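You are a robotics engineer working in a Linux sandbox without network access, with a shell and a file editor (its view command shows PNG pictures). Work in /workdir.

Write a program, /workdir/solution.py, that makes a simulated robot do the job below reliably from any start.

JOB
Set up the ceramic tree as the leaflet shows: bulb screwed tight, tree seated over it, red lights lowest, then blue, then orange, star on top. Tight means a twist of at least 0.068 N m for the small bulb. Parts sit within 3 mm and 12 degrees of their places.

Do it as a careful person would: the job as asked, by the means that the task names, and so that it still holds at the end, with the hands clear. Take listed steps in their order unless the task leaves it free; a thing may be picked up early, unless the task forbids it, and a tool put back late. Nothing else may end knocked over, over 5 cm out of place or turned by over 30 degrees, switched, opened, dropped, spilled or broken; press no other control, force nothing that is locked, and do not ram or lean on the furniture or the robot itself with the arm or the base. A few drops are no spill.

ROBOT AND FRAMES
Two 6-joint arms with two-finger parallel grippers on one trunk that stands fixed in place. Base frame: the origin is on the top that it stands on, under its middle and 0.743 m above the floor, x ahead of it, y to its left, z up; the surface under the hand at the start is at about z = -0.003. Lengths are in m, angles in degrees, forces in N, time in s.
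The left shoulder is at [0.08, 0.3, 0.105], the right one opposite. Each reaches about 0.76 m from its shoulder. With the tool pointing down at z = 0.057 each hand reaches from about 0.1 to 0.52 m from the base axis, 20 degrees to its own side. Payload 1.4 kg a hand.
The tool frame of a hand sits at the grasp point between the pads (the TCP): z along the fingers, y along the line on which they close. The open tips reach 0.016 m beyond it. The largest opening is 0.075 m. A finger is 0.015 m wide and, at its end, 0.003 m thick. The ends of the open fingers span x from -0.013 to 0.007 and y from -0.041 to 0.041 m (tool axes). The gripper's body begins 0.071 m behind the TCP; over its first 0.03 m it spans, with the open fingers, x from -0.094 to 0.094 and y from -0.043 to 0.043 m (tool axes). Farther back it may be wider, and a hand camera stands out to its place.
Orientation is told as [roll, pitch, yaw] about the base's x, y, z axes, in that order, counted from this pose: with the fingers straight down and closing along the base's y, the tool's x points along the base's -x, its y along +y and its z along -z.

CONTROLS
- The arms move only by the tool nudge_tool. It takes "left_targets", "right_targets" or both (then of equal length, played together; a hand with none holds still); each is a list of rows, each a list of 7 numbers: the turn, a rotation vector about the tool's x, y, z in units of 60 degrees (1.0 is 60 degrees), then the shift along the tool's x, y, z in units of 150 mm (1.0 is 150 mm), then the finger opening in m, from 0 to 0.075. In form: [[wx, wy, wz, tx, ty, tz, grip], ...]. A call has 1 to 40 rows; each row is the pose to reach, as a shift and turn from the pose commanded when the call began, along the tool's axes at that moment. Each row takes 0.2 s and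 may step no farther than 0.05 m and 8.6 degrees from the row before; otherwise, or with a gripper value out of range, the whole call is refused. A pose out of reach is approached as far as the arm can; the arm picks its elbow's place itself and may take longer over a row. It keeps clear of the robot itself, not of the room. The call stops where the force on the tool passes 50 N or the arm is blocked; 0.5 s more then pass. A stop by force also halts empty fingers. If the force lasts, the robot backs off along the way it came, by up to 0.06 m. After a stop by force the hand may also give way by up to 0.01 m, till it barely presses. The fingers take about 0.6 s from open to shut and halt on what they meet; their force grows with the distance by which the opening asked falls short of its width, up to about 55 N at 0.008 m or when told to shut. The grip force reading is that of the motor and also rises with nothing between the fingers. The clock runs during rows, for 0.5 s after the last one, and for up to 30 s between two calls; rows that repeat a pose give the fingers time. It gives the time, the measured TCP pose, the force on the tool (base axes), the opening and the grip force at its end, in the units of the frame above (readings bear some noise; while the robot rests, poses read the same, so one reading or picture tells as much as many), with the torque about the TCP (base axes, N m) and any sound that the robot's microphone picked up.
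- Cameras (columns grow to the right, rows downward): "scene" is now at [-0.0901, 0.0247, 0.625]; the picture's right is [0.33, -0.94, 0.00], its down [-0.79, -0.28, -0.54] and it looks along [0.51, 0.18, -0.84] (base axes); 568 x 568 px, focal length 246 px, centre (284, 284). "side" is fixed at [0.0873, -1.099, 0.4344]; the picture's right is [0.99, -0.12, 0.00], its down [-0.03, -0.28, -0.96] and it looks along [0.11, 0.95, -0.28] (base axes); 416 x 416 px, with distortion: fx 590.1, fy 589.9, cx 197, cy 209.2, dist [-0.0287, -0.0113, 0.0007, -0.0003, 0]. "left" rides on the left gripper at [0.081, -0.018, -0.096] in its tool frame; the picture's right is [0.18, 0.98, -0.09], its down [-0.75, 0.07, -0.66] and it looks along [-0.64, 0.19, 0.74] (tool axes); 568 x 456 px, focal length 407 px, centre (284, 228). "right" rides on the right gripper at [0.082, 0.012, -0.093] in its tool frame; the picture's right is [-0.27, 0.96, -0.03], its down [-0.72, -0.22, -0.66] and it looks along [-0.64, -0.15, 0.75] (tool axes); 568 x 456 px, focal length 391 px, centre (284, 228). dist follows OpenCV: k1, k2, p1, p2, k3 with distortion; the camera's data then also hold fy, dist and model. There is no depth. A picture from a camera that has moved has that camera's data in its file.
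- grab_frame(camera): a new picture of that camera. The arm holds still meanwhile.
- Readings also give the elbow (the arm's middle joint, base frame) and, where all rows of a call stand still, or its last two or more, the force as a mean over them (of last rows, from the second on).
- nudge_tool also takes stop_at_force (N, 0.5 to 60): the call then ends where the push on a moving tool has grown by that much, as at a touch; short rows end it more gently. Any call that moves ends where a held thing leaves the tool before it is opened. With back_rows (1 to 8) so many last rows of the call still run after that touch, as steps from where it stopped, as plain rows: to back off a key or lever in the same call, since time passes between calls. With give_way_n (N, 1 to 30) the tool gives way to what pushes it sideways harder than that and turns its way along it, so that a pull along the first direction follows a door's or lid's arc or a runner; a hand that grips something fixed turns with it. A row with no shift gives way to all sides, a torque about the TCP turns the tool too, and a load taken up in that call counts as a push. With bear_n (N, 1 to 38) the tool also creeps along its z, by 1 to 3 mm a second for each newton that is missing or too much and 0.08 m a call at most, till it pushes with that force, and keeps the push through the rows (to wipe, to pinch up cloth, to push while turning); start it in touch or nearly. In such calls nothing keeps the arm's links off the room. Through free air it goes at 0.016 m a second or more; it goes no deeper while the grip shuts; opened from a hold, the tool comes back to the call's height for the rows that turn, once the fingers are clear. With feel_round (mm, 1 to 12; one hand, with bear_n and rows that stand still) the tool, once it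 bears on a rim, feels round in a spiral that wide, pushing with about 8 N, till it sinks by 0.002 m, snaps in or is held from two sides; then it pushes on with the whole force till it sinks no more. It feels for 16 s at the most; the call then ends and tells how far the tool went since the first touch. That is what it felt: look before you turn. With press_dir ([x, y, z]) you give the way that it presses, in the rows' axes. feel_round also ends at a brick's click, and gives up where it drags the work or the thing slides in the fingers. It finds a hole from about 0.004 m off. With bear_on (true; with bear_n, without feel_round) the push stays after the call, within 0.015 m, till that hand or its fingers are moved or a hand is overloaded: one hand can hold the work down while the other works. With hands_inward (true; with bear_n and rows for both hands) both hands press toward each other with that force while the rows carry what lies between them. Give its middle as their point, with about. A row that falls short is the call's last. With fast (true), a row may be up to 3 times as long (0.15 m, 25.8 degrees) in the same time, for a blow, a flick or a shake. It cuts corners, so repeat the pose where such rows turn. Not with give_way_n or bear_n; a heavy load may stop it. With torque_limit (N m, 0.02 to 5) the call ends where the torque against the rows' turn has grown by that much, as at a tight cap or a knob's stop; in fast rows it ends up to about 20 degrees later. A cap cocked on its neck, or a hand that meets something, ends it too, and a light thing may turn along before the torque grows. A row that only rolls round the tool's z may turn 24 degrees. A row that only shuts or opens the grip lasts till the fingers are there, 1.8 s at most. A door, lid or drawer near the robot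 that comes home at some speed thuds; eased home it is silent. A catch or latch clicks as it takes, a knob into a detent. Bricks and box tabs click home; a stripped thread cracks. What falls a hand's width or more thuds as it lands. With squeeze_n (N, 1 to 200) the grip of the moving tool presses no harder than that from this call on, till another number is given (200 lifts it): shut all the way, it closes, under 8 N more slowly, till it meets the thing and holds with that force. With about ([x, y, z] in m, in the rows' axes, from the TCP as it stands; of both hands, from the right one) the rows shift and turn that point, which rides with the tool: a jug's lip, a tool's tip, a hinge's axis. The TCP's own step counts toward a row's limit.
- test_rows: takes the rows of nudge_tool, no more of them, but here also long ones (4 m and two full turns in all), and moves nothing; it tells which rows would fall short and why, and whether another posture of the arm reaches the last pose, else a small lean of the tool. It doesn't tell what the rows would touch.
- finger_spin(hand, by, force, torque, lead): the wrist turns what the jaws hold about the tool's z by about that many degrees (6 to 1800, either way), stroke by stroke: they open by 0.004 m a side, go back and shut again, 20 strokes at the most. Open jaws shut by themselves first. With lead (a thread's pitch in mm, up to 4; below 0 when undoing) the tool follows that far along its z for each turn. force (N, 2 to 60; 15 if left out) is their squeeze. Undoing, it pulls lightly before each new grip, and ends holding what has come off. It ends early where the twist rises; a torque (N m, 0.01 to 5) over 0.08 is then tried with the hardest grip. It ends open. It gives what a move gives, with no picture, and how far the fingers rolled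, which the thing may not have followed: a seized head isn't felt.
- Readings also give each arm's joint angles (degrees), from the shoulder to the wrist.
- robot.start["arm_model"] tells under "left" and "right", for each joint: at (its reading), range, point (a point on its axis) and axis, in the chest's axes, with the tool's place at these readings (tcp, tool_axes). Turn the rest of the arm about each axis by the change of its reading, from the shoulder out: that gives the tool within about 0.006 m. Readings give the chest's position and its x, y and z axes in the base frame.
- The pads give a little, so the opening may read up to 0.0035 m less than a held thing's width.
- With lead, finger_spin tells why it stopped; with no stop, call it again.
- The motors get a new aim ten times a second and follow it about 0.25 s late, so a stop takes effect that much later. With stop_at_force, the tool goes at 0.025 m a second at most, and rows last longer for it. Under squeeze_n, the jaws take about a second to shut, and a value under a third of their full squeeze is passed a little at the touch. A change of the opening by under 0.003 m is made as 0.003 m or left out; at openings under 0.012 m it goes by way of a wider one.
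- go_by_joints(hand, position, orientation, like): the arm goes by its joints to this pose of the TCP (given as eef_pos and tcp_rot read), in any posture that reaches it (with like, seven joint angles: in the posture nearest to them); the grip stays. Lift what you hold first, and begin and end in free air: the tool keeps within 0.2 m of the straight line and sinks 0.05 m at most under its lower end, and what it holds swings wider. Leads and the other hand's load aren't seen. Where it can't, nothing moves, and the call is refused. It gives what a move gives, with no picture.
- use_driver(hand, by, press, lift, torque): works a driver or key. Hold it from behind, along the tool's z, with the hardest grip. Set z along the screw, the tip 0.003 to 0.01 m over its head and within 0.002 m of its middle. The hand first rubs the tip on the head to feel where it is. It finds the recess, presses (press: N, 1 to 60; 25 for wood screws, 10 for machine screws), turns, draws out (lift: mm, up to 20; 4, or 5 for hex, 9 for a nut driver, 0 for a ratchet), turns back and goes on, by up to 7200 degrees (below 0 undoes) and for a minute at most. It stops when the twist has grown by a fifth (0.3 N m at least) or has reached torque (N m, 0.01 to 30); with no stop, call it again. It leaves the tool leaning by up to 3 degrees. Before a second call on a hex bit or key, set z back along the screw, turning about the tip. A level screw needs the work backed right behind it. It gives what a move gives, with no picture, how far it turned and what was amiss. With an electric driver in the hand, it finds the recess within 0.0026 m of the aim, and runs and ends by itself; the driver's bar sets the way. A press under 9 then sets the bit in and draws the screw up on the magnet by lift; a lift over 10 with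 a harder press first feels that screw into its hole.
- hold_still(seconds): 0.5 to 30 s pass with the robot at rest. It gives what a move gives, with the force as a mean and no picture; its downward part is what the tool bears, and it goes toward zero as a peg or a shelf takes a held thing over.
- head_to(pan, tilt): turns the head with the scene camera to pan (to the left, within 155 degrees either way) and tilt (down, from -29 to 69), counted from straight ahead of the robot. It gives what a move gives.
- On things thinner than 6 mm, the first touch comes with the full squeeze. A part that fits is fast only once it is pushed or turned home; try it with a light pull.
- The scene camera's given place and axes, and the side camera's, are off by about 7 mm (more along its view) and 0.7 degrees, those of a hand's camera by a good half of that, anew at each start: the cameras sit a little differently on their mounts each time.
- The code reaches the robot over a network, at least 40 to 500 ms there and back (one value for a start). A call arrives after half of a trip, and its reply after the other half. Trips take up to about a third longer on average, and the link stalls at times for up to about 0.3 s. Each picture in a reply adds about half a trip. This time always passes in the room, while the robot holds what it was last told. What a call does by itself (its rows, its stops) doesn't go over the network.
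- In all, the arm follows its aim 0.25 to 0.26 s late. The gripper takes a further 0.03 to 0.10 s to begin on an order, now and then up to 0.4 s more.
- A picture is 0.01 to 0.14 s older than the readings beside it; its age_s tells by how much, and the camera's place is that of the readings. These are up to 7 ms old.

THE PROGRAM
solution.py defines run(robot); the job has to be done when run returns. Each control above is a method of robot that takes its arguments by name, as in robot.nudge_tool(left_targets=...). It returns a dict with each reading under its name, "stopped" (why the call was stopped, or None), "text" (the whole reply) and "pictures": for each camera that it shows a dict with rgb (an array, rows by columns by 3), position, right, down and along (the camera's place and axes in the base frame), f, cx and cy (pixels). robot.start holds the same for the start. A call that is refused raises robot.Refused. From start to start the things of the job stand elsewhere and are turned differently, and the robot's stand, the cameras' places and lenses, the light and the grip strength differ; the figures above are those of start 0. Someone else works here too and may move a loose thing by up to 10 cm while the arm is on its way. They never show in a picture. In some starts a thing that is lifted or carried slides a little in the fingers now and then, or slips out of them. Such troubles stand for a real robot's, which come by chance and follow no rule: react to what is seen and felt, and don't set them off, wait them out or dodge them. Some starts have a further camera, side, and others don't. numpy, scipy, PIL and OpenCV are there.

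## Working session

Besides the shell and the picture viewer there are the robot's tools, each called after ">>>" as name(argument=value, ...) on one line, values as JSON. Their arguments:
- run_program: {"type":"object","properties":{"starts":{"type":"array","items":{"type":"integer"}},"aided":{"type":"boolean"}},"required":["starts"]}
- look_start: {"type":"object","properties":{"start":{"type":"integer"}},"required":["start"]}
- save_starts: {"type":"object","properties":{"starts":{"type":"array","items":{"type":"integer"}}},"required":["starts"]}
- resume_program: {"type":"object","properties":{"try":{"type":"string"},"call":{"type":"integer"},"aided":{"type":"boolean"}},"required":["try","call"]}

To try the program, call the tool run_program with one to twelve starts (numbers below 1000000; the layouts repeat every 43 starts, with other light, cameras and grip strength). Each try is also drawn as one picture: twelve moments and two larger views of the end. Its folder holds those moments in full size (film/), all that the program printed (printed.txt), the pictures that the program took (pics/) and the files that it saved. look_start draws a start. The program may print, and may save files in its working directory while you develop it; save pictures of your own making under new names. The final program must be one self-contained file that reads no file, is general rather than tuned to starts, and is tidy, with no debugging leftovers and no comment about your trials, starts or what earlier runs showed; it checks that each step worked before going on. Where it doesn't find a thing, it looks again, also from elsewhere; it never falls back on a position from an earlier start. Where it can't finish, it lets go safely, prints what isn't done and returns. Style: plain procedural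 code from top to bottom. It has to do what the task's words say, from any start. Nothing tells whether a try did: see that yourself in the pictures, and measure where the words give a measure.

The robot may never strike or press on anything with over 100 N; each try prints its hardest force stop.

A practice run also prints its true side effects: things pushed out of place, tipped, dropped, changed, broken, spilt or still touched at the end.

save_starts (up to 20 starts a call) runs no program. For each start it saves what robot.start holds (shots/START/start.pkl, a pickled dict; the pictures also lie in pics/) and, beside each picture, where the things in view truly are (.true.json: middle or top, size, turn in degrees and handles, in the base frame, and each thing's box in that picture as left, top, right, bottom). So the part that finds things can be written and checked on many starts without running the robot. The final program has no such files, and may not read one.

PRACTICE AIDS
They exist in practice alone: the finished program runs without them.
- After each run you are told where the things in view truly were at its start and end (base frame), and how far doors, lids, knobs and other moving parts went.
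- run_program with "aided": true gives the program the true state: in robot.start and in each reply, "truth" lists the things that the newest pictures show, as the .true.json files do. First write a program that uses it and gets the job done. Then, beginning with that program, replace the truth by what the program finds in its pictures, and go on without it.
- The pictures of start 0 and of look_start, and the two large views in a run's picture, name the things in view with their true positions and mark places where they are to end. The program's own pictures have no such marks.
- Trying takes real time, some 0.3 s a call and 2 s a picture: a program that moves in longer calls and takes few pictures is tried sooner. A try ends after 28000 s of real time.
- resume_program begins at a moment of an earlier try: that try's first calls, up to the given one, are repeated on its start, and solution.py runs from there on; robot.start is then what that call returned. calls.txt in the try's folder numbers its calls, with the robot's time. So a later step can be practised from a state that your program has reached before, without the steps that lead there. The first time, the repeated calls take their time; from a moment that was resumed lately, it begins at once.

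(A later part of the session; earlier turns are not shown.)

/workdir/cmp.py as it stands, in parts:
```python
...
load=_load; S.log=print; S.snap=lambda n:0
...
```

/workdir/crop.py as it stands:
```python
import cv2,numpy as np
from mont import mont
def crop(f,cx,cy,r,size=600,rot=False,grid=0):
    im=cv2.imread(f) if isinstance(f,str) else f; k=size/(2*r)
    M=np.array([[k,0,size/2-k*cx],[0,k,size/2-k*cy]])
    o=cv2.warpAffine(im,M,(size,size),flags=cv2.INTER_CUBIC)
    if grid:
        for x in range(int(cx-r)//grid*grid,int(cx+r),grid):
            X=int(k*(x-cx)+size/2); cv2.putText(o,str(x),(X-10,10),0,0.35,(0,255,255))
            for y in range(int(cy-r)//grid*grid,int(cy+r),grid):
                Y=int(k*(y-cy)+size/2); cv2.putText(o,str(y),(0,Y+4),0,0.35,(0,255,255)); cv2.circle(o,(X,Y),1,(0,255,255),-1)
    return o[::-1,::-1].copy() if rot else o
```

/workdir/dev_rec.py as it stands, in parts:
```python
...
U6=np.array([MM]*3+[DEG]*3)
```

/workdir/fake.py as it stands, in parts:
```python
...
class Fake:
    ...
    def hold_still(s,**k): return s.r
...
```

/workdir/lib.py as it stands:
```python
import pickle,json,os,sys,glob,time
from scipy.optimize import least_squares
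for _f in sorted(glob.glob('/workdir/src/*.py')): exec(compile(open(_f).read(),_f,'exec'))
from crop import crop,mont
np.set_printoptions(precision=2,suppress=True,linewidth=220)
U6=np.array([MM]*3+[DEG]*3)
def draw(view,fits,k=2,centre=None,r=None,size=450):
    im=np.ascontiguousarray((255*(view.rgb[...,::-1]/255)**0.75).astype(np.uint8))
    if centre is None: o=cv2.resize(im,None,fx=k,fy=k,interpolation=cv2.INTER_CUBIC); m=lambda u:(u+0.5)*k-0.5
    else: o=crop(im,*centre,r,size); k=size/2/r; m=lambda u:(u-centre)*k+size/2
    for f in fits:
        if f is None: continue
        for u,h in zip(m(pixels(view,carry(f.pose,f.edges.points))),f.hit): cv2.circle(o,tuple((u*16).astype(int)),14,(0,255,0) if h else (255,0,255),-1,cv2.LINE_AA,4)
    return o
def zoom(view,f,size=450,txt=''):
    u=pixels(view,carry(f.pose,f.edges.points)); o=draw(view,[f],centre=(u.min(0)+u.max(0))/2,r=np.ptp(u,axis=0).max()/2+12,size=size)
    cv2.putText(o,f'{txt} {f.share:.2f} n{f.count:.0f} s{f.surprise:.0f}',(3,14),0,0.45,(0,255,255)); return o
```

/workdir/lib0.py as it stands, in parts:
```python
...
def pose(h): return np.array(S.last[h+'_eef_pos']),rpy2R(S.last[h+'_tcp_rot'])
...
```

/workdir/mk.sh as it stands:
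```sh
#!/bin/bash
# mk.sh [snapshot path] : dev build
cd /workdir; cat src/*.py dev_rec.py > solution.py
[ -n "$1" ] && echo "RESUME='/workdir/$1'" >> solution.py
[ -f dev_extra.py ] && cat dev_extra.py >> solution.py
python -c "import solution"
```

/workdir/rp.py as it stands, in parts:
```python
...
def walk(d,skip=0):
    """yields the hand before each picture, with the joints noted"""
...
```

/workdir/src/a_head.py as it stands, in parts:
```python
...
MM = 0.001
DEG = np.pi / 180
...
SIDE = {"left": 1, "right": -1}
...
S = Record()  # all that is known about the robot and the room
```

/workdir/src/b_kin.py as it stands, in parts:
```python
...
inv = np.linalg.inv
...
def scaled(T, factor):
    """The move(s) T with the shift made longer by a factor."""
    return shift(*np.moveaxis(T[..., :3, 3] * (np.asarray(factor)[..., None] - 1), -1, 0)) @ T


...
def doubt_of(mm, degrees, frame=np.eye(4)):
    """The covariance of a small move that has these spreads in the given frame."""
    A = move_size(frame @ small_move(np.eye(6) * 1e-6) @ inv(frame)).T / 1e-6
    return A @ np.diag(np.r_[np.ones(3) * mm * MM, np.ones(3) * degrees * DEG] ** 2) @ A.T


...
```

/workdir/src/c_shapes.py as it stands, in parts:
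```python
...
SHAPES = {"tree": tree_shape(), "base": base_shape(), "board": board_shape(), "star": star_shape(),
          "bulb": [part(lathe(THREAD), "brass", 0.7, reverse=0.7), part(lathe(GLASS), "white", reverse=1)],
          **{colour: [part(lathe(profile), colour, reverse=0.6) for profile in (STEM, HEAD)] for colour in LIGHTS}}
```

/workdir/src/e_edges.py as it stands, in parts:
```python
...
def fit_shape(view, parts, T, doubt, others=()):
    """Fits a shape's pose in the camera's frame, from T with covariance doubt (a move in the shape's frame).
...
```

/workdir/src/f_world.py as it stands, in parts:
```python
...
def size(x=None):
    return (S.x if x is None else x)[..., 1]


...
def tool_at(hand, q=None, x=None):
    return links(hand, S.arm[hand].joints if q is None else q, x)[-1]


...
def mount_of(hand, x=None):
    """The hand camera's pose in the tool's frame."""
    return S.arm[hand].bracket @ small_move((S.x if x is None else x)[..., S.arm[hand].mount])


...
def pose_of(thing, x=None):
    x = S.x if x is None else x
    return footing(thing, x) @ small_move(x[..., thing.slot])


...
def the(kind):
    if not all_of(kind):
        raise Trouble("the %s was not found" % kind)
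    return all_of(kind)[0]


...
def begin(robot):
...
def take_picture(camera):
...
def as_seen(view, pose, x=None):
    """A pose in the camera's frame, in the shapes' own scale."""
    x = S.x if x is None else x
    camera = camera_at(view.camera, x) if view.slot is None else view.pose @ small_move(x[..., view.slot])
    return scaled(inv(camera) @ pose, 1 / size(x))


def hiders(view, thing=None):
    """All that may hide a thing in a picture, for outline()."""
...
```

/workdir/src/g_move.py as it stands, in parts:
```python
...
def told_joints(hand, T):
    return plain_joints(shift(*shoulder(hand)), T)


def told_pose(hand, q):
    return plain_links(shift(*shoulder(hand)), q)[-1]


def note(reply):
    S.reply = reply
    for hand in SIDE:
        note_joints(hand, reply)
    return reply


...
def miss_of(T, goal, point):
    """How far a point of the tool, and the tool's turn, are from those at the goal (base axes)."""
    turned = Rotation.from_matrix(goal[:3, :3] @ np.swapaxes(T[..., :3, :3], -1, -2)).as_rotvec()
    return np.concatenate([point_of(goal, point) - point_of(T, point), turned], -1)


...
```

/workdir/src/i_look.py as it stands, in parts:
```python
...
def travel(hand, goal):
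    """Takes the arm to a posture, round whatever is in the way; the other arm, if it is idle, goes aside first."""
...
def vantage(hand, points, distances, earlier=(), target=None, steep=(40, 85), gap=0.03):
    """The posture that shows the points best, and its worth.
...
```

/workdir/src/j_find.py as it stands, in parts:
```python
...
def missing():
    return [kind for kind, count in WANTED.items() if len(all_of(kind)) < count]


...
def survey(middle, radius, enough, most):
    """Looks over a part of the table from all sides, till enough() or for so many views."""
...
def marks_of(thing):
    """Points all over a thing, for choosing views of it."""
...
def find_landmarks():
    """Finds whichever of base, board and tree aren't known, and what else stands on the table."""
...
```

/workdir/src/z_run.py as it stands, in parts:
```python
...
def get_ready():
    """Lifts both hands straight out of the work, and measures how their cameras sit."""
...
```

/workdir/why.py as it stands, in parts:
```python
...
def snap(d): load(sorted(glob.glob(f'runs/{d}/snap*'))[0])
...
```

View /workdir/view/a.png

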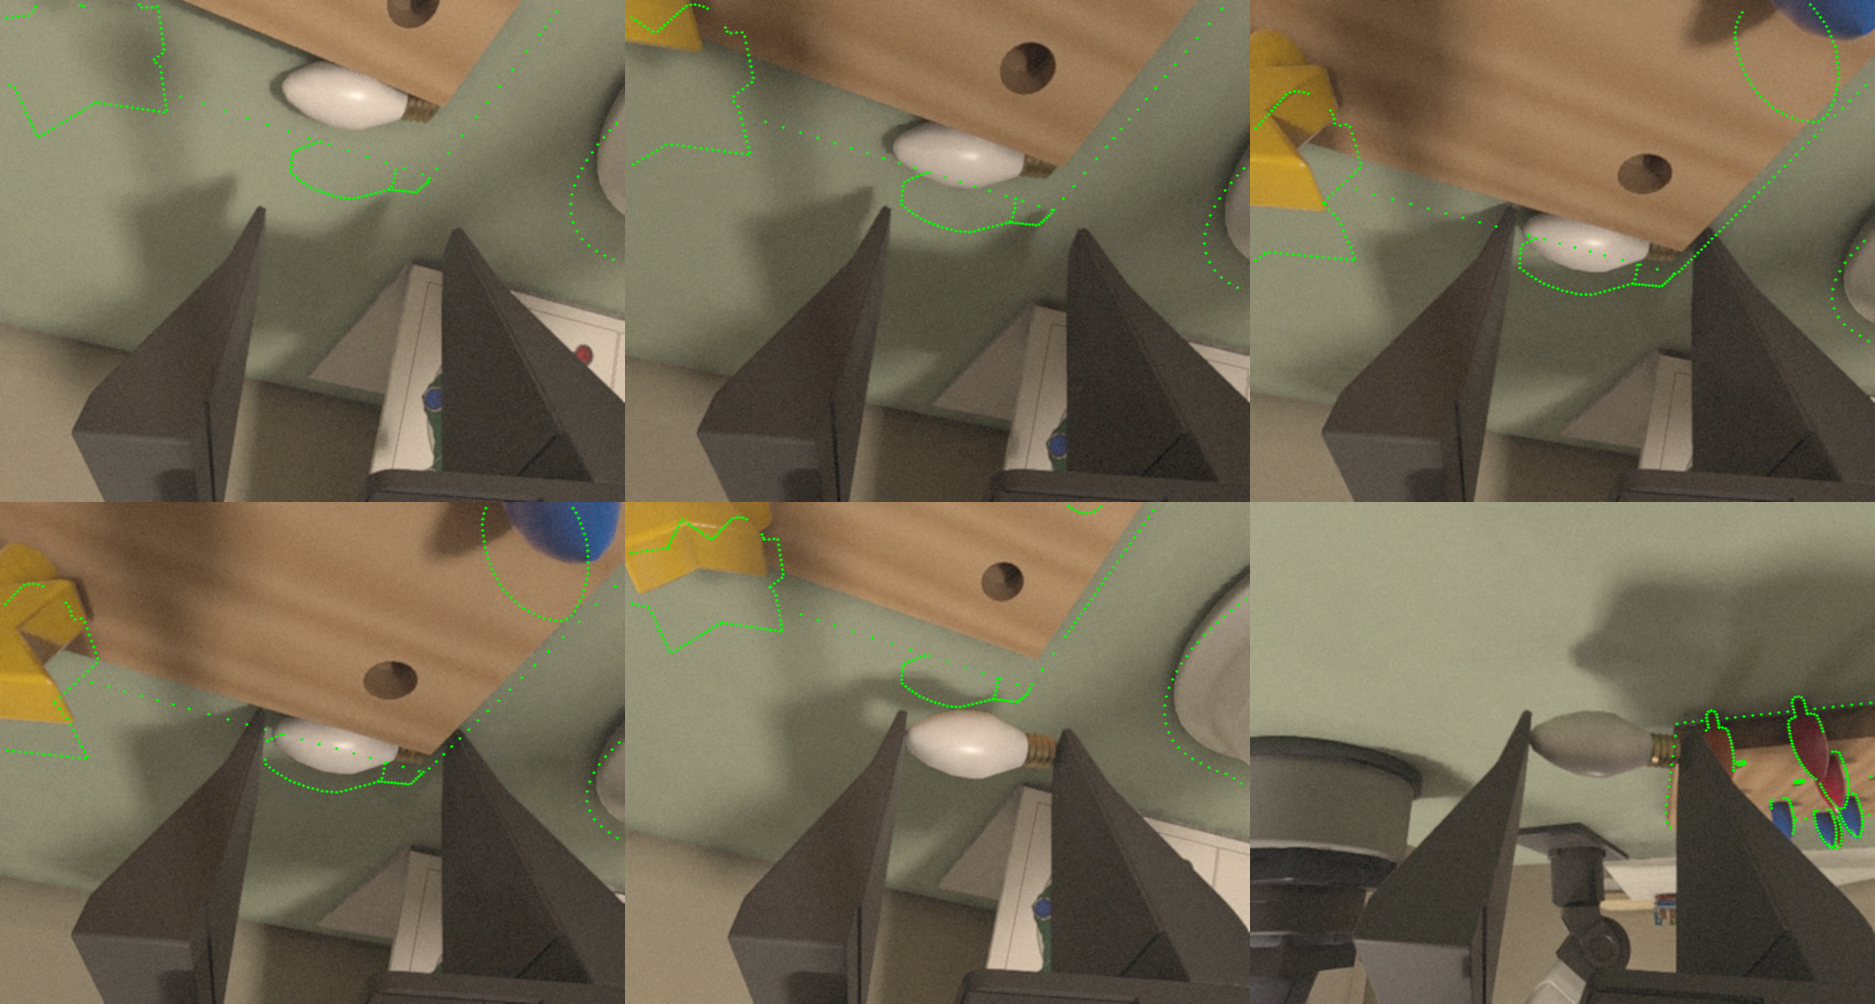

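```bash
cd /workdir && cat armfit.py armfit2.py; ls runs; ls -la *.pkl
```

```text
from dv import *
CAM,OBJ,W,O=pickle.load(open('ba.pkl','rb'))
D={}
for o in O:
    k=(o['run'],o['i'])
    if k not in D: D[k]=dict(run=o['run'],i=o['i'],h=o['h'],C=o['C'],R=rpose(o['reply'],o['h']),cmd=o['cmd'],H=np.zeros((6,6)),true=CAM[k],reply=o['reply'])
    if o['j']<3 and 'Hc' in o: D[k]['H']+=o['Hc']
MASS=[(1,(0,0,0.132),1.47),(2,(-0.055,0,0.12),0.98),(3,(-0.05,0,0.058),0.47),(4,(0,0,0.036),0.40),(5,(0,0,0.09),0.6)]
def torque(h,q):
    F=links(h,q); t=np.zeros(q.shape)
    for k,c,m in MASS:
        p=point_of(F[k],c)
        for j in range(k+1):
            ax=F[j][...,:3,[2,1,1,1,0,2][j]]
            t[...,j]+=(np.cross(p-F[j][...,:3,3],(0,0,-9.81*m))*ax).sum(-1)
    return t
G={}
for d in D.values():
    d['q']=joints_for(d['h'],d['R']); d['qc']=joints_for(d['h'],d['cmd']); d['M']=inv(d['R'])@d['C']; d['tau']=torque(d['h'],d['q'])
    d['cov']=inv(d['H']/0.6**2/4+np.eye(6)*1e2)
    G.setdefault((d['run'],d['h']),[]).append(d)
if __name__=='__main__':
  for (run,h),L in G.items():
    q=np.array([d['q'] for d in L]); tau=np.array([d['tau'] for d in L]); M=np.array([d['M'] for d in L]); T=np.array([d['true'] for d in L]); qc=np.array([d['qc'] for d in L])
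    Wt=np.array([inv(np.linalg.cholesky(d['cov']+np.diag([3e-4]*3+[1e-3]*3)**2)) for d in L])
    def err(x): return move_size(inv(tool_at(h,q+x[:6]+np.r_[0,x[12:16],0]*tau)@M@small_move(x[6:12]))@T)
    def res(x): return np.r_[np.einsum('nij,nj->ni',Wt,err(x)).ravel(),x/np.array([0.04]*6+[0.004]*3+[0.008]*3+[0.02]*4)]
    r=least_squares(res,np.zeros(16),loss='soft_l1',x_scale=0.01); e=err(r.x)
    print(run,h,len(L),'off',r.x[:6]/DEG,'mount',r.x[6:9]/MM,r.x[9:12]/DEG,'compl',r.x[12:]/DEG)
    print('   raw',np.median(np.abs(err(np.zeros(16))),0)/([MM]*3+[DEG]*3),'res',np.median(np.abs(e),0)/([MM]*3+[DEG]*3),'white',np.median(np.abs(r.fun[:-16])),'meas sd',np.median([np.sqrt(np.diag(d['cov'])) for d in L],0)/([MM]*3+[DEG]*3))
from armfit import *
def fk(h,q,E):
    T=shift(*shoulder(h))@small_move(E[0])@turn(2,q[...,0])
    steps = [((0.02, 0, 0), 1), ((0, 0, 0.264), 1), ((-0.06, 0, 0.245), 1), ((0, 0, 0.074), 0), ((0, 0, 0), 2)]
    for j,(o,a) in enumerate(steps): T=T@shift(*o)@small_move(E[j+1])@turn(a,q[...,j+1])
    return T@TOOL
def fit(L,h,sd,verbose=False):
    q=np.array([d['q'] for d in L]); tau=np.array([d['tau'] for d in L]); M=np.array([d['M'] for d in L]); T=np.array([d['true'] for d in L]); qc=np.array([d['qc'] for d in L])
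    Wt=np.array([inv(np.linalg.cholesky(d['cov']/4+np.diag([3e-4]*3+[1e-3]*3)**2)) for d in L])
    act=np.flatnonzero(sd>0)
    def full(y): x=np.zeros(len(sd)); x[act]=y*sd[act]; return x
    def err(x): return move_size(inv(fk(h,q+x[:6]+x[12:18]*tau+x[54:60]*np.tanh(tau/0.1)+x[60:66]*np.tanh((qc-q)/0.005)+x[66:72]*q,x[18:54].reshape(6,6))@M@small_move(x[6:12]))@T)
    def res(y): return np.r_[np.einsum('nij,nj->ni',Wt,err(full(y))).ravel(),y]
    r=least_squares(res,np.zeros(len(act)),loss='soft_l1',f_scale=2); x=full(r.x); e=err(x)
    ev=r.cost+0.5*np.linalg.slogdet(r.jac.T@r.jac)[1]
    return x,e,ev,np.sqrt(np.mean(r.fun[:-len(act)]**2))
def prior(base_t=0,base_r=0,link_t=0,link_r=0,comp=1,back=0,dirn=0,gain=0,mt=0.005):
    E=np.zeros((6,6)); E[0,:3]=base_t; E[0,3:5]=base_r; E[1:,:3]=link_t; E[1:,3:]=link_r
    return np.r_[[0.025]*6,[mt]*3,[0.008]*3,comp*np.array([0,0.002,0.004,0.01,0.01,0]),E.ravel(),[0]+[back]*4+[0],[dirn]*6,[gain]*6]
if __name__=='__main__':
  for name,sd in dict(plain=prior(),baset=prior(base_t=0.005),baser=prior(base_r=0.015),base=prior(0.005,0.015),linkt=prior(link_t=0.003),basetlinkt=prior(0.005,0,0.003),baselinkt=prior(0.005,0.015,0.003),all=prior(0.005,0.015,0.003,0.005),back=prior(0.005,0.015,back=0.004),dirn=prior(0.005,0.015,dirn=0.004),gain=prior(0.005,0.015,gain=0.005),nocomp=prior(0.005,0.015,comp=0)).items():
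    R=[fit(L,h,sd) for (run,h),L in G.items()]
    print(name,np.array([r[2] for r in R]).round(0),np.array([r[3] for r in R]))
003_start0
004_start2
005_start2
006_start2
007_start13
007_start26
007_start4
008_start13
008_start26
008_start4
009_start0
009_start13
009_start2
009_start4
010_start0
010_start12
010_start13
010_start26
011_start0
012_start0
013_start0
014_start13
014_start4
-rw-r--r-- 1 agent agent 338135 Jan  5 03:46 ba.pkl
-rw-r--r-- 1 agent agent  99695 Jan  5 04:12 log.pkl
```

```bash
cd /workdir && cat > dev_extra.py <<'E'
def _run(robot):
    begin(robot); get_ready(); find_landmarks()
    survey(pose_of(the("board"))[:3, 3], 0.17, lambda: not missing(), 4)
    S.snap('cal')
    global joint_room
    jr=joint_room
    for hand in SIDE:
        for k in range(22):
            lo,hi=[(22,30),(30,38),(38,50),(50,70),(70,150)][k%5]
            def pick(q):
                ok=(q[...,2]>lo*DEG)&(q[...,2]<hi*DEG) if k<18 else np.abs(q[...,4])>62*DEG
                return np.where(ok&(jr(q)>0*DEG),1.0,-1.0)
            for att in range(6):
                joint_room=pick
                q,w=vantage(hand,marks_of(the('board')),(0.17,0.3),steep=(30,85),target=the('board'),gap=0.045)
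                joint_room=jr
                if w>0.25: break
            if w>0.25:
                try: travel(hand,q)
                except Trouble: continue
                note(S.robot.hold_still(seconds=1.0)); take_picture(hand); S.log(hand,S.arm[hand].joints/DEG)
E
./mk.sh
```

```text
(no output)
```

>>> run_program(starts=[13,4,26,2])

```text
start 13: the program ran to its end; ended at 265 s after 132 calls; force stops 0; side effects: none; picture: runs/015_start13/film.png
truly, at the start (base frame, m): tree base middle [0.368, 0.068, 0.014], turned -175.0 degrees; ceramic tree middle [0.278, 0.275, 0.084], turned 92.0 degrees; peg light middle [0.261, -0.012, 0.012], turned 50.0 degrees; peg light middle [0.277, -0.052, 0.017], turned 89.0 degrees; peg light middle [0.377, -0.226, 0.012], turned -170.0 degrees; peg light middle [0.311, -0.218, 0.012], turned 116.0 degrees; peg light middle [0.304, -0.139, 0.017], turned -66.0 degrees; peg light middle [0.264, -0.133, 0.017], turned -41.0 degrees; peg light middle [0.298, -0.18, 0.017], turned 176.0 degrees; peg light middle [0.317, -0.058, 0.017], turned 20.0 degrees; peg light middle [0.197, -0.2, 0.012], turned -37.0 degrees; peg light middle [0.225, -0.01, 0.012], turned -120.0 degrees; peg light middle [0.223, -0.126, 0.017], turned -117.0 degrees; peg light middle [0.23, -0.086, 0.017], turned -13.0 degrees; star middle [0.354, -0.147, 0.028], turned -90.0 degrees; small bulb middle [0.399, -0.07, 0.003], turned 132.0 degrees
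truly, at the end (base frame, m): tree base middle [0.368, 0.068, 0.014], turned -175.0 degrees; ceramic tree middle [0.278, 0.275, 0.084], turned 92.0 degrees; peg light middle [0.261, -0.012, 0.012], turned 50.0 degrees; peg light middle [0.277, -0.052, 0.017], turned 89.0 degrees; peg light middle [0.377, -0.226, 0.012], turned -170.0 degrees; peg light middle [0.311, -0.218, 0.012], turned 116.0 degrees; peg light middle [0.304, -0.139, 0.017], turned -66.0 degrees; peg light middle [0.264, -0.133, 0.017], turned -41.0 degrees; peg light middle [0.298, -0.18, 0.017], turned 176.0 degrees; peg light middle [0.317, -0.058, 0.017], turned 20.0 degrees; peg light middle [0.197, -0.2, 0.012], turned -37.0 degrees; peg light middle [0.225, -0.01, 0.012], turned -120.0 degrees; peg light middle [0.223, -0.126, 0.017], turned -117.0 degrees; peg light middle [0.23, -0.086, 0.017], turned -13.0 degrees; star middle [0.354, -0.147, 0.028], turned -90.0 degrees; small bulb middle [0.399, -0.07, 0.003], turned 132.0 degrees

start 4: the program ran to its end; ended at 256 s after 125 calls; force stops 0; side effects: none; picture: runs/015_start4/film.png
truly, at the start (base frame, m): tree base middle [0.29, 0.067, 0.017], turned 16.0 degrees; ceramic tree middle [0.325, 0.265, 0.085], turned 172.0 degrees; peg light middle [0.184, -0.099, 0.02], turned 83.0 degrees; peg light middle [0.214, -0.184, 0.02], turned 83.0 degrees; peg light middle [0.259, -0.149, 0.02], turned 83.0 degrees; peg light middle [0.145, -0.248, 0.015], turned 61.0 degrees; peg light middle [0.179, -0.139, 0.02], turned 83.0 degrees; peg light middle [0.221, -0.26, 0.015], turned 18.0 degrees; peg light middle [0.147, -0.081, 0.015], turned -132.0 degrees; peg light middle [0.174, -0.179, 0.02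], turned 83.0 degrees; peg light middle [0.181, -0.259, 0.015], turned 113.0 degrees; peg light middle [0.219, -0.144, 0.02], turned 83.0 degrees; peg light middle [0.348, -0.129, 0.015], turned -175.0 degrees; peg light middle [0.254, -0.189, 0.02], turned 83.0 degrees; star middle [0.302, -0.194, 0.031], turned -97.0 degrees; small bulb middle [0.312, -0.115, 0.026], turned 83.0 degrees
truly, at the end (base frame, m): tree base middle [0.29, 0.067, 0.017], turned 16.0 degrees; ceramic tree middle [0.325, 0.265, 0.085], turned 172.0 degrees; peg light middle [0.184, -0.099, 0.02], turned 83.0 degrees; peg light middle [0.214, -0.184, 0.02], turned 83.0 degrees; peg light middle [0.259, -0.149, 0.02], turned 83.0 degrees; peg light middle [0.145, -0.248, 0.015], turned 61.0 degrees; peg light middle [0.179, -0.139, 0.02], turned 83.0 degrees; peg light middle [0.221, -0.26, 0.015], turned 18.0 degrees; peg light middle [0.147, -0.081, 0.015], turned -132.0 degrees; peg light middle [0.174, -0.179, 0.02], turned 83.0 degrees; peg light middle [0.181, -0.259, 0.015], turned 113.0 degrees; peg light middle [0.219, -0.144, 0.02], turned 83.0 degrees; peg light middle [0.348, -0.129, 0.015], turned -175.0 degrees; peg light middle [0.254, -0.189, 0.02], turned 83.0 degrees; star middle [0.302, -0.194, 0.031], turned -97.0 degrees; small bulb middle [0.312, -0.115, 0.026], turned 83.0 degrees

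start 26: the program ran to its end; ended at 229 s after 120 calls; force stops 0; side effects: none; picture: runs/015_start26/film.png
truly, at the start (base frame, m): tree base middle [0.29, 0.107, 0.018], turned 76.0 degrees; ceramic tree middle [0.295, 0.269, 0.093], turned -60.0 degrees; peg light middle [0.395, -0.126, 0.002], turned 88.0 degrees; peg light middle [0.237, -0.127, 0.021], turned -53.0 degrees; peg light middle [0.277, -0.078, 0.021], turned 69.0 degrees; peg light middle [0.241, -0.171, 0.021], turned -71.0 degrees; peg light middle [0.38, -0.086, 0.002], turned -87.0 degrees; peg light middle [0.194, 0.011, 0.002], turned -143.0 degrees; peg light middle [0.335, -0.224, 0.002], turned 7.0 degrees; peg light middle [0.193, -0.131, 0.021], turned -57.0 degrees; peg light middle [0.117, -0.011, 0.002], turned 126.0 degrees; peg light middle [0.212, -0.228, 0.002], turned 4.0 degrees; peg light middle [0.23, 0.021, 0.002], turned 11.0 degrees; peg light middle [0.273, -0.033, 0.021], turned -123.0 degrees; star middle [0.335, -0.117, 0.033], turned 128.0 degrees; small bulb middle [0.327, -0.029, 0.028], turned -148.0 degrees
truly, at the end (base frame, m): tree base middle [0.29, 0.107, 0.018], turned 76.0 degrees; ceramic tree middle [0.295, 0.269, 0.093], turned -60.0 degrees; peg light middle [0.395, -0.126, 0.002], turned 88.0 degrees; peg light middle [0.237, -0.127, 0.021], turned -53.0 degrees; peg light middle [0.277, -0.078, 0.021], turned 69.0 degrees; peg light middle [0.241, -0.171, 0.021], turned -71.0 degrees; peg light middle [0.38, -0.086, 0.002], turned -87.0 degrees; peg light middle [0.194, 0.011, 0.002], turned -143.0 degrees; peg light middle [0.335, -0.224, 0.002], turned 7.0 degrees; peg light middle [0.193, -0.131, 0.021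], turned -57.0 degrees; peg light middle [0.117, -0.011, 0.002], turned 126.0 degrees; peg light middle [0.212, -0.228, 0.002], turned 4.0 degrees; peg light middle [0.23, 0.021, 0.002], turned 11.0 degrees; peg light middle [0.273, -0.033, 0.021], turned -123.0 degrees; star middle [0.335, -0.117, 0.033], turned 128.0 degrees; small bulb middle [0.327, -0.029, 0.028], turned -148.0 degrees

start 2: the program ran to its end; ended at 208 s after 98 calls; force stops 0; side effects: none; picture: runs/015_start2/film.png
truly, at the start (base frame, m): tree base middle [0.291, 0.012, 0.017], turned 98.0 degrees; ceramic tree middle [0.191, 0.14, 0.088], turned 90.0 degrees; peg light middle [0.367, -0.207, 0.02], turned 14.0 degrees; peg light middle [0.438, -0.131, 0.015], turned 165.0 degrees; peg light middle [0.359, -0.166, 0.02], turned -154.0 degrees; peg light middle [0.343, -0.297, 0.02], turned 7.0 degrees; peg light middle [0.319, -0.141, 0.015], turned -78.0 degrees; peg light middle [0.277, -0.183, 0.02], turned -57.0 degrees; peg light middle [0.415, -0.343, 0.002], turned 10.0 degrees; peg light middle [0.231, -0.166, 0.015], turned -178.0 degrees; peg light middle [0.302, -0.305, 0.02], turned 43.0 degrees; peg light middle [0.326, -0.216, 0.02], turned 22.0 degrees; peg light middle [0.318, -0.175, 0.02], turned 123.0 degrees; peg light middle [0.349, -0.333, 0.015], turned 4.0 degrees; star middle [0.425, -0.238, 0.031], turned -106.0 degrees; small bulb middle [0.408, -0.156, 0.026], turned -73.0 degrees
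truly, at the end (base frame, m): tree base middle [0.291, 0.012, 0.017], turned 98.0 degrees; ceramic tree middle [0.191, 0.14, 0.088], turned 90.0 degrees; peg light middle [0.367, -0.207, 0.02], turned 14.0 degrees; peg light middle [0.438, -0.131, 0.015], turned 165.0 degrees; peg light middle [0.359, -0.166, 0.02], turned -154.0 degrees; peg light middle [0.343, -0.297, 0.02], turned 7.0 degrees; peg light middle [0.319, -0.141, 0.015], turned -78.0 degrees; peg light middle [0.277, -0.183, 0.02], turned -57.0 degrees; peg light middle [0.415, -0.343, 0.002], turned 10.0 degrees; peg light middle [0.231, -0.166, 0.015], turned -178.0 degrees; peg light middle [0.302, -0.305, 0.02], turned 43.0 degrees; peg light middle [0.326, -0.216, 0.02], turned 22.0 degrees; peg light middle [0.318, -0.175, 0.02], turned 123.0 degrees; peg light middle [0.349, -0.333, 0.015], turned 4.0 degrees; star middle [0.425, -0.238, 0.031], turned -106.0 degrees; small bulb middle [0.408, -0.156, 0.026], turned -73.0 degrees
```

```bash
cd /workdir && rm -f dev_extra.py && tail -qn1 runs/015_*/log.txt && cat > cal1.py <<'E'
from rp import *
out={}
for d in sorted(glob.glob('runs/015_*')):
    sn=sorted(glob.glob(d+'/snap*'))[0]; load(sn); n=int(sn[-8:-4]); B=the('board')
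    for k,h in walk(d[5:],n):
        v=take_picture(h); T=as_seen(v,pose_of(B)); oth=hiders(v,B)
        f=max([fit_shape(v,SHAPES['board'],T,doubt_of(s,1.2),oth) for s in (3,12)],key=lambda f:f.share if f else 0)
        if f is None: continue
        D=f.pose@inv(T); oth=oth[:len(v.robot)]+[(p,D@t,m) for p,t,m in oth[len(v.robot):]]
        f=fit_shape(v,SHAPES['board'],f.pose,doubt_of(3,1.2),oth)
        C=pose_of(B)@inv(scaled(f.pose,size())); tool=C@inv(mount_of(h))
        print(d[9:],h[0],(S.arm[h].joints/DEG).round(),'%.2f %3d'%(f.share,f.count),miss_of(tool_at(h),tool,(0,0,0.05))/U6)
        if f.share>.75 and f.count>100: out.setdefault((d[5:],h),[]).append(dict(q=S.arm[h].joints,way=S.arm[h].last_way,pose=f.pose,told=f.told))
    for h in SIDE:
        a=S.arm[h]; out[d[5:],h]=dict(L=out.get((d[5:],h),[]),B=pose_of(B),s=size(),M=mount_of(h),off=S.x[a.offset],foot=S.x[a.foot]); print(h,S.x[a.offset]/DEG,S.x[a.foot]/U6)
pickle.dump(out,open('cal.pkl','wb'))
E
python cal1.py > cal1.txt; head -75 cal1.txt; grep -E '^(left|right)' cal1.txt
```

```text
132 265s p43 size 0.986 table -7.5 real 218
98 207s p34 size 0.997 table -6.4 real 174
120 228s p41 size 1.067 table -4.9 real 193
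125 256s p41 size 0.960 table -4.7 real 214
start13 l [-71.  56.  34.  88. -15.  93.] 1.00 152 [ 0.21 -1.51 -4.69  0.16  0.3   0.36]
start13 l [-63.  45.  45.  83.  -5.  74.] 0.91 128 [-3.25 -3.56 -3.66  0.12  0.15  0.04]
start13 l [-77.  28.  69.  87. -21.  16.] 0.94 130 [-3.59 -3.93 -3.15 -0.    0.34  0.22]
start13 l [-74.  10.  99.  60. -22.  38.] 0.97 136 [-4.02 -2.97 -3.    0.12  0.25 -0.06]
start13 l [-57.  58.  23.  87.  -3.   4.] 0.75  73 [25.38  3.43 -4.27  0.11  0.72  1.99]
start13 l [-67.  46.  38.  85. -23.  65.] 0.97 114 [-2.97 -3.3  -3.94 -0.19  0.1   0.08]
start13 l [-50.  48.  40.  88.  16.  51.] 0.95 124 [11.18 -0.21 -3.37  0.08  0.49  0.97]
start13 l [-47.  44.  51.  85.  18.  95.] 0.95 127 [ 3.61 -1.91 -2.55  0.52  0.33  0.02]
start13 l [-48.  23.  76.  71.  15.  22.] 0.98 136 [ 0.16 -3.31 -2.27  0.13  0.2   0.04]
start13 l [-40.  59.  31.  87.  31. -69.] 0.84  75 [24.69  5.44 -5.3  -0.06  0.01  1.75]
start13 l [-58.  47.  38.  88.  -2.  77.] 0.96 135 [ 7.25 -0.49 -4.53  0.14  0.49  0.69]
start13 l [-49.  41.  46.  84.  14.   5.] 0.97 112 [ 4.9  -2.35 -3.14  0.07  0.22  0.27]
start13 l [-57.  26.  65.  85.   2.  45.] 0.98 132 [-1.68 -3.97 -2.39  0.16  0.35  0.07]
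start13 l [-48.  14.  95.  58.  10.  31.] 0.93 111 [-0.97 -3.22 -2.08  0.13  0.08 -0.01]
start13 l [-62.  49.  38.  84.  -7. -81.] 0.99  91 [ 8.49 -0.4  -3.42 -0.11  0.49  0.73]
start13 l [-56.  40.  46.  83. -15.  70.] 0.95  99 [-2.19 -4.59 -3.97 -0.03  0.4  -0.16]
start13 l [-30.  30.  92.  61.  63. -90.] 0.92 135 [ 0.02 -0.45 -3.89  0.34  0.08 -0.2 ]
start13 l [-19.  22. 104.  67.  65.  17.] 0.92 110 [ 0.7   0.24 -1.92  0.29 -0.24 -0.16]
start13 r [ 38.  30.  66.  80.   2. -82.] 1.00  67 [-0.15 -0.04 -0.22 -0.21  0.3   0.04]
start13 r [58. 26. 70. 85. 11. 83.] 0.99 114 [ 0.81 -0.23 -0.3  -0.07  0.02  0.03]
start13 r [ 32.  25.  70.  86. -12. -54.] 0.92  91 [ 0.38  1.64 -0.68 -0.    0.18  0.35]
start13 r [ 61.   8. 101.  78.  16.  94.] 0.97 144 [ 0.69 -0.13  0.16  0.    0.05 -0.04]
start13 r [ 29.  38.  66.  84. -14.  79.] 0.95 105 [ 1.85 -1.69 -1.31 -0.15  0.27 -0.07]
start13 r [ 55.   4. 102.  77.  11. 113.] 0.96 144 [ 0.1  -0.9   0.17 -0.02 -0.06 -0.01]
start13 r [-23.   1. 141.  69. -64.  59.] 0.94 146 [ 0.52 -0.93 -1.88 -0.09 -0.08 -0.  ]
start13 r [ -3.   5. 128.  61. -65.  67.] 0.95  88 [ 1.47 -1.42 -1.68  0.05  0.06 -0.2 ]
start13 r [-34. -14. 143.  63. -63. 114.] 0.95 134 [-0.21 -0.89 -1.47 -0.07  0.07 -0.06]
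start13 r [-33. -16. 147.  38. -68.  82.] 0.95  95 [ 0.97 -1.69 -1.43 -0.1  -0.35 -0.14]
left [ 0.02  0.05 -0.97 -3.09  1.38 -0.89] [-16.46   7.1   -1.13  -0.26  -0.89   0.01]
right [-0.07  0.32 -0.23  0.93  1.75 -0.06] [ 4.06  5.    0.66  0.18 -0.77 -0.03]
start2 l [-75.  40.  45.  85.  -8. -64.] 0.75  73 [-1.99  6.31 -6.44  1.05  0.73  2.62]
start2 l [-57.  33.  70.  49.  12.  -5.] 0.91 134 [-2.87  5.96 -6.24  1.55  2.19  2.46]
start2 l [-38.  33.  84.  40.  53. -47.] 0.86 128 [ 0.35  4.09 -3.45  1.96  3.63  1.53]
start2 l [-81.  43.  38.  87. -26.  82.] 0.85 114 [-1.07  9.19 -6.84  0.62  0.58  2.61]
start2 l [-62.  37.  55.  68.  -4.  32.] 0.85 117 [-4.09  6.42 -7.11  1.12  1.4   3.02]
start2 l [-49.  26.  85.  42.  18.  84.] 0.90 132 [-4.72  8.08 -7.94  1.36  2.42  2.44]
start2 l [-63.  34.  65.  58. -10.  49.] 0.84 119 [-3.45  6.86 -6.97  0.73  1.47  2.58]
start2 l [-54.  27.  79.  45.   4.  94.] 0.85 131 [-1.19  9.68 -6.63  1.33  2.26  2.18]
start2 l [-36.  36.  87.  23.  63. -63.] 0.88 140 [ 1.53  4.   -3.67  1.79  3.88  0.94]
start2 r [  7.  31.  66.  81. -12. 109.] 0.98 116 [-0.09 -0.84 -0.88 -0.35  0.1  -0.06]
start2 r [35. 11. 98. 77.  6. 18.] 0.74 118 [-0.08  1.51  0.11  0.02  0.22  0.06]
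start2 r [ 19.  29.  68.  87.   8. -76.] 1.00 100 [-0.09  2.43 -0.8  -0.02  0.04 -0.04]
start2 r [-18.  -8. 117.  74. -28. -84.] 0.85 138 [-0.91  0.58  0.37 -0.02  0.19 -0.04]
start2 r [-11.  33.  67.  86. -27.  74.] 0.91 142 [ 1.69 -0.69 -0.27 -0.51  0.12  0.05]
start2 r [32. 18. 88. 81. 14. 79.] 0.92 153 [-0.56  1.01 -0.37 -0.02  0.11  0.19]
start2 r [-38.  27. 102.  80. -62.  30.] 0.94 138 [-0.2  -1.69 -0.8   0.1   0.08 -0.07]
start2 r [-49.   1. 134.  67. -67.  57.] 0.82 117 [-1.08 -1.51 -0.01 -0.09  0.35 -0.05]
start2 r [-33. -17. 146.  43. -64.  58.] 0.85 112 [-0.5  -1.49 -1.37 -0.19 -0.15 -0.15]
start2 r [-46.  -4. 138.  74. -66.  46.] 0.85 113 [-1.3  -0.97 -1.34  0.01  0.03 -0.01]
left [-0.01  0.02 -0.13 -0.3   0.01 -0.  ] [ 0.38 -0.3  -0.26 -0.01 -0.75 -0.  ]
right [ 0.41 -0.14  0.17 -0.07  1.3   1.91] [ 2.27 -2.86 -0.51  0.23 -0.54  0.21]
start26 l [-57.  49.  38.  81.  10. -95.] 1.00 151 [ 1.91 -2.54  4.62 -0.42  0.07  0.06]
start26 l [-56.  43.  44.  81.  14. -88.] 1.00 162 [ 0.42 -2.74  3.56 -0.22 -0.16 -0.19]
start26 l [-65.  29.  68.  80.  13.   3.] 0.99 146 [ 0.16 -2.32  1.96 -0.22 -0.01 -0.02]
start26 l [-76.  27.  77.  65. -16. -73.] 0.99 173 [ 0.81 -1.18  2.5  -0.3  -0.03  0.08]
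start26 l [ -51.   55.   29.   80.   16. -115.] 0.91 127 [ 2.69 -2.49  4.55 -0.36 -0.02  0.06]
start26 l [ -46.   50.   37.   75.   19. -116.] 1.00 140 [ 2.97 -1.67  4.25 -0.22 -0.28  0.14]
start26 l [-41.  48.  49.  78.  52. -68.] 1.00 160 [ 0.86 -2.11  2.66 -0.15 -0.15 -0.19]
start26 l [-68.  30.  64.  80.  -1. -70.] 1.00 161 [ 0.02 -2.06  2.14 -0.12 -0.08  0.  ]
start26 l [-47.   8. 102.  56.  25.  -9.] 0.99 149 [-0.17 -1.02 -0.06 -0.08 -0.19 -0.18]
start26 l [-48.  44.  37.  87.  22. -53.] 1.00 102 [ 0.2  -3.    3.83 -0.23 -0.18 -0.18]
start26 l [-39.  45.  48.  82.  42. -69.] 1.00 162 [ 1.34 -1.67  3.19 -0.16 -0.1  -0.06]
start26 l [-48.  42.  58.  74.  43. -61.] 1.00 168 [-0.04 -2.29  2.25 -0.1  -0.15 -0.28]
start26 l [-60.   6. 106.  57.   7.  32.] 0.97 147 [-0.92 -1.04 -0.26 -0.04  0.05 -0.06]
start26 l [-53.  52.  38.  87.  25. -71.] 1.00 171 [ 1.   -2.75  3.92 -0.29 -0.17 -0.09]
start26 l [-47.  46.  49.  87.  26. -80.] 0.99 142 [ 1.82 -2.14  2.7  -0.13 -0.1  -0.  ]
start26 l [-35.   2. 131.  15.  64. -43.] 0.98 131 [-1.34  0.21 -1.01 -0.18 -0.09 -0.15]
start26 l [-28.  24.  96.  86.  65.  41.] 0.99 133 [ 0.17 -1.15  0.56  0.   -0.15 -0.12]
start26 r [53. 28. 64. 86.  7. 79.] 0.99  88 [-0.22  1.    0.32 -0.16 -0.06  0.37]
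start26 r [73. 12. 98. 87. 19. 21.] 1.00 139 [ 0.05  0.85  0.29 -0.18  0.02  0.13]
start26 r [ 39.  33.  66.  84. -12.  75.] 1.00  91 [ 1.52  0.42 -0.23 -0.05  0.33  0.19]
start26 r [ 66.  17.  91.  80.   8. 101.] 0.99 148 [-0.38  0.58  0.38 -0.04  0.01  0.41]
start26 r [61. 25. 84. 85.  5. 89.] 0.99 155 [ 0.47  0.07  0.13 -0.12  0.    0.37]
start26 r [-11. -12. 144.  49. -68.  61.] 1.00 168 [-1.14 -1.42 -0.41  0.17 -0.06  0.26]
start26 r [-21.   5. 136.  76. -70.  24.] 0.99 158 [-1.89 -0.74 -0.76  0.16 -0.11  0.28]
left [ 0.02  0.05 -0.97 -3.09  1.38 -0.89] [-16.46   7.1   -1.13  -0.26  -0.89   0.01]
right [-0.07  0.32 -0.23  0.93  1.75 -0.06] [ 4.06  5.    0.66  0.18 -0.77 -0.03]
left [-0.01  0.02 -0.13 -0.3   0.01 -0.  ] [ 0.38 -0.3  -0.26 -0.01 -0.75 -0.  ]
right [ 0.41 -0.14  0.17 -0.07  1.3   1.91] [ 2.27 -2.86 -0.51  0.23 -0.54  0.21]
left [ 0.02  0.38 -1.21 -2.68 -0.14  2.38] [-12.66   7.24   0.96   0.09  -0.62   0.  ]
right [ 0.01  0.39 -0.05 -0.78  0.24 -1.7 ] [ 1.16  6.4  -0.93 -0.08 -1.53  0.03]
left [ 0.19  0.28 -0.96  0.77  1.28 -0.08] [ 1.94  1.78 -1.19  0.02 -1.03  0.09]
right [-0.1   0.03 -0.52 -0.78  0.04  1.27] [-5.84 -3.74 -2.1   0.01 -0.76 -0.05]
```

```bash
cd /workdir && cat > t.py <<'E'
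from lib import *
D=pickle.load(open('cal.pkl','rb'))
for key in [('015_start13','left'),('015_start26','left')]:
    G=D[key]; h=key[1]; rows=[]
    for d in G['L']:
        tool=G['B']@inv(scaled(d['pose'],G['s']))@inv(G['M']); R=told_pose(h,d['q']); rows.append(np.r_[d['q']/DEG,R[:3,3]/MM,miss_of(R,tool,(0,0,0))/U6,(told_joints(h,tool)-d['q'])/DEG])
    for r in sorted(rows,key=lambda r:r[6]): print(r[:6].round().astype(int),r[6:9].round().astype(int),r[9:15].round(1),r[15:].round(1))
E
python t.py
```

```text
[-77  28  69  87 -21  16] [203 -10 144] [-21.2 -12.2  -6.3  -4.1   0.2   1.1] [-2.9 -1.2  2.1 -3.4  1.2 -4.1]
[-74  10  99  60 -22  38] [233   8 124] [-21.4 -11.6  -0.7  -4.    0.1   0.3] [-3.6 -1.4  1.5 -2.4  0.2 -4.4]
[-19  22 104  67  65  17] [275  72 113] [-5.4  1.5  1.  -1.7 -3.3  0.4] [ 0.1 -3.6  3.9 -4.3  0.6 -0.3]
[-57  26  65  85   2  45] [279   6 154] [-13.5 -12.   -0.2  -3.5  -1.    1. ] [-2.2 -3.1  4.3 -4.9  0.7 -3.3]
[-48  23  76  71  15  22] [287   1 124] [-9.  -9.9  2.4 -3.2 -1.6  0.6] [-1.6 -3.3  4.3 -5.1  0.4 -2.4]
[-48  14  95  58  10  31] [290  32  94] [-10.3 -10.8   3.8  -3.3  -1.8   0.3] [-2.1 -3.2  3.5 -4.4  0.2 -2.5]
[-71  56  34  88 -15  93] [ 307 -138   93] [-14.6  -8.2  -4.   -3.7  -0.2   1.2] [-1.7 -4.5  9.1 -7.5  0.8 -3. ]
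[-30  30  92  61  63 -90] [307 -39 141] [-9.3  1.   2.7 -2.  -2.4  0.1] [-0.5 -3.5  5.1 -5.9  0.5 -1.5]
[-49  41  46  84  14   5] [311 -49 132] [-5.8 -9.1  0.3 -3.1 -1.5  0.7] [-1.  -4.3  7.4 -6.9  0.6 -1.9]
[-63  45  45  83  -5  74] [321 -93 117] [-17.7 -11.5  -1.3  -3.5  -0.7   0.4] [-2.3 -4.2  7.7 -6.7  0.4 -2.8]
[-67  46  38  85 -23  65] [339 -91 165] [-18.3  -9.1  -2.6  -4.2  -0.5   0.6] [-2.2 -5.   9.2 -7.   0.5 -3.3]
[-50  48  40  88  16  51] [342 -52 105] [ 1.1 -7.2 -0.3 -3.2 -1.3  1.5] [-0.1 -3.8  6.9 -6.9  0.9 -1.7]
[-58  47  38  88  -2  77] [352 -75 126] [-4.7 -7.4 -1.4 -3.5 -0.7  1.5] [-0.6 -4.2  7.8 -7.   0.9 -2.2]
[-47  44  51  85  18  95] [364 -40  84] [-5.3 -8.8  1.3 -2.6 -1.6  0.8] [-1.  -3.5  5.8 -5.9  0.5 -1.9]
[-76  27  77  65 -16 -73] [ 165 -114   97] [-7.5 -5.5  1.4 -1.5 -1.4 -2.1] [-1.5 -1.1  1.6 -2.6 -0.8  0.8]
[-68  30  64  80  -1 -70] [178 -94 130] [-6.3 -6.  -0.2 -1.9 -1.8 -2.3] [-1.5 -1.5  2.3 -3.3 -0.9  0.9]
[-65  29  68  80  13   3] [185 -44 127] [-3.1 -6.8 -1.7 -2.4 -2.2 -2.1] [-1.4 -1.8  2.6 -3.8 -1.   0.8]
[-35   2 131  15  64 -43] [200   2 130] [-5.6  2.2  0.1 -1.8 -4.9 -0.7] [-0.6 -2.9  2.4 -2.8 -1.1  2. ]
[-60   6 106  57   7  32] [216  35  88] [-2.8 -6.1  2.4 -1.9 -2.5 -2.1] [-1.7 -1.9  1.7 -2.7 -1.2  0.7]
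[-47   8 102  56  25  -9] [223  14 112] [-1.7 -2.5  1.  -1.7 -3.8 -2.1] [-1.3 -2.4  2.3 -3.1 -1.3  1.3]
[-28  24  96  86  65  41] [227  53 137] [-1.8  1.5 -7.1 -2.2 -5.3 -1.3] [-0.3 -2.6  2.9 -4.5 -1.   1.6]
[-53  52  38  87  25 -71] [ 253 -141  120] [-5.  -2.8 -2.1 -2.3 -3.1 -2.4] [-1.  -4.1  7.5 -6.4 -1.1  1.5]
[-48  42  58  74  43 -61] [ 253 -123  142] [-4.2 -0.8 -3.6 -2.2 -3.7 -1.7] [-0.8 -2.7  4.6 -5.  -1.2  1.4]
[-56  43  44  81  14 -88] [ 260 -150  152] [-6.1 -4.5  0.5 -1.8 -2.9 -2.3] [-1.3 -3.   5.1 -4.8 -1.2  1.3]
[-57  49  38  81  10 -95] [ 273 -170  125] [-3.4 -3.   1.3 -1.9 -2.5 -2.1] [-0.7 -3.5  6.3 -5.5 -0.8  1.6]
[-47  46  49  87  26 -80] [ 280 -102  123] [-3.4 -1.8 -2.5 -2.1 -3.2 -2.3] [-0.8 -3.1  5.4 -5.3 -1.   1.6]
[-48  44  37  87  22 -53] [ 296 -100  172] [-3.  -2.2  0.1 -1.7 -3.4 -2.2] [-0.9 -4.1  6.9 -5.7 -1.   1.7]
[-41  48  49  78  52 -68] [ 307 -122  170] [-5.8  0.  -3.5 -2.  -4.1 -1.6] [-0.7 -3.4  6.  -5.7 -1.1  1.6]
[-39  45  48  82  42 -69] [321 -97 166] [-4.3  0.4 -1.7 -1.9 -4.1 -1.9] [-0.6 -3.6  5.9 -5.4 -1.   1.9]
[ -51   55   29   80   16 -115] [ 340 -183  134] [-4.5 -2.7  1.8 -1.6 -3.  -2.1] [-0.7 -5.1  9.7 -7.2 -0.9  1.8]
[ -46   50   37   75   19 -116] [ 374 -157  139] [-3.8 -1.6  2.3 -1.2 -3.5 -2. ] [-0.7 -4.2  7.6 -6.1 -1.2  1.9]
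```

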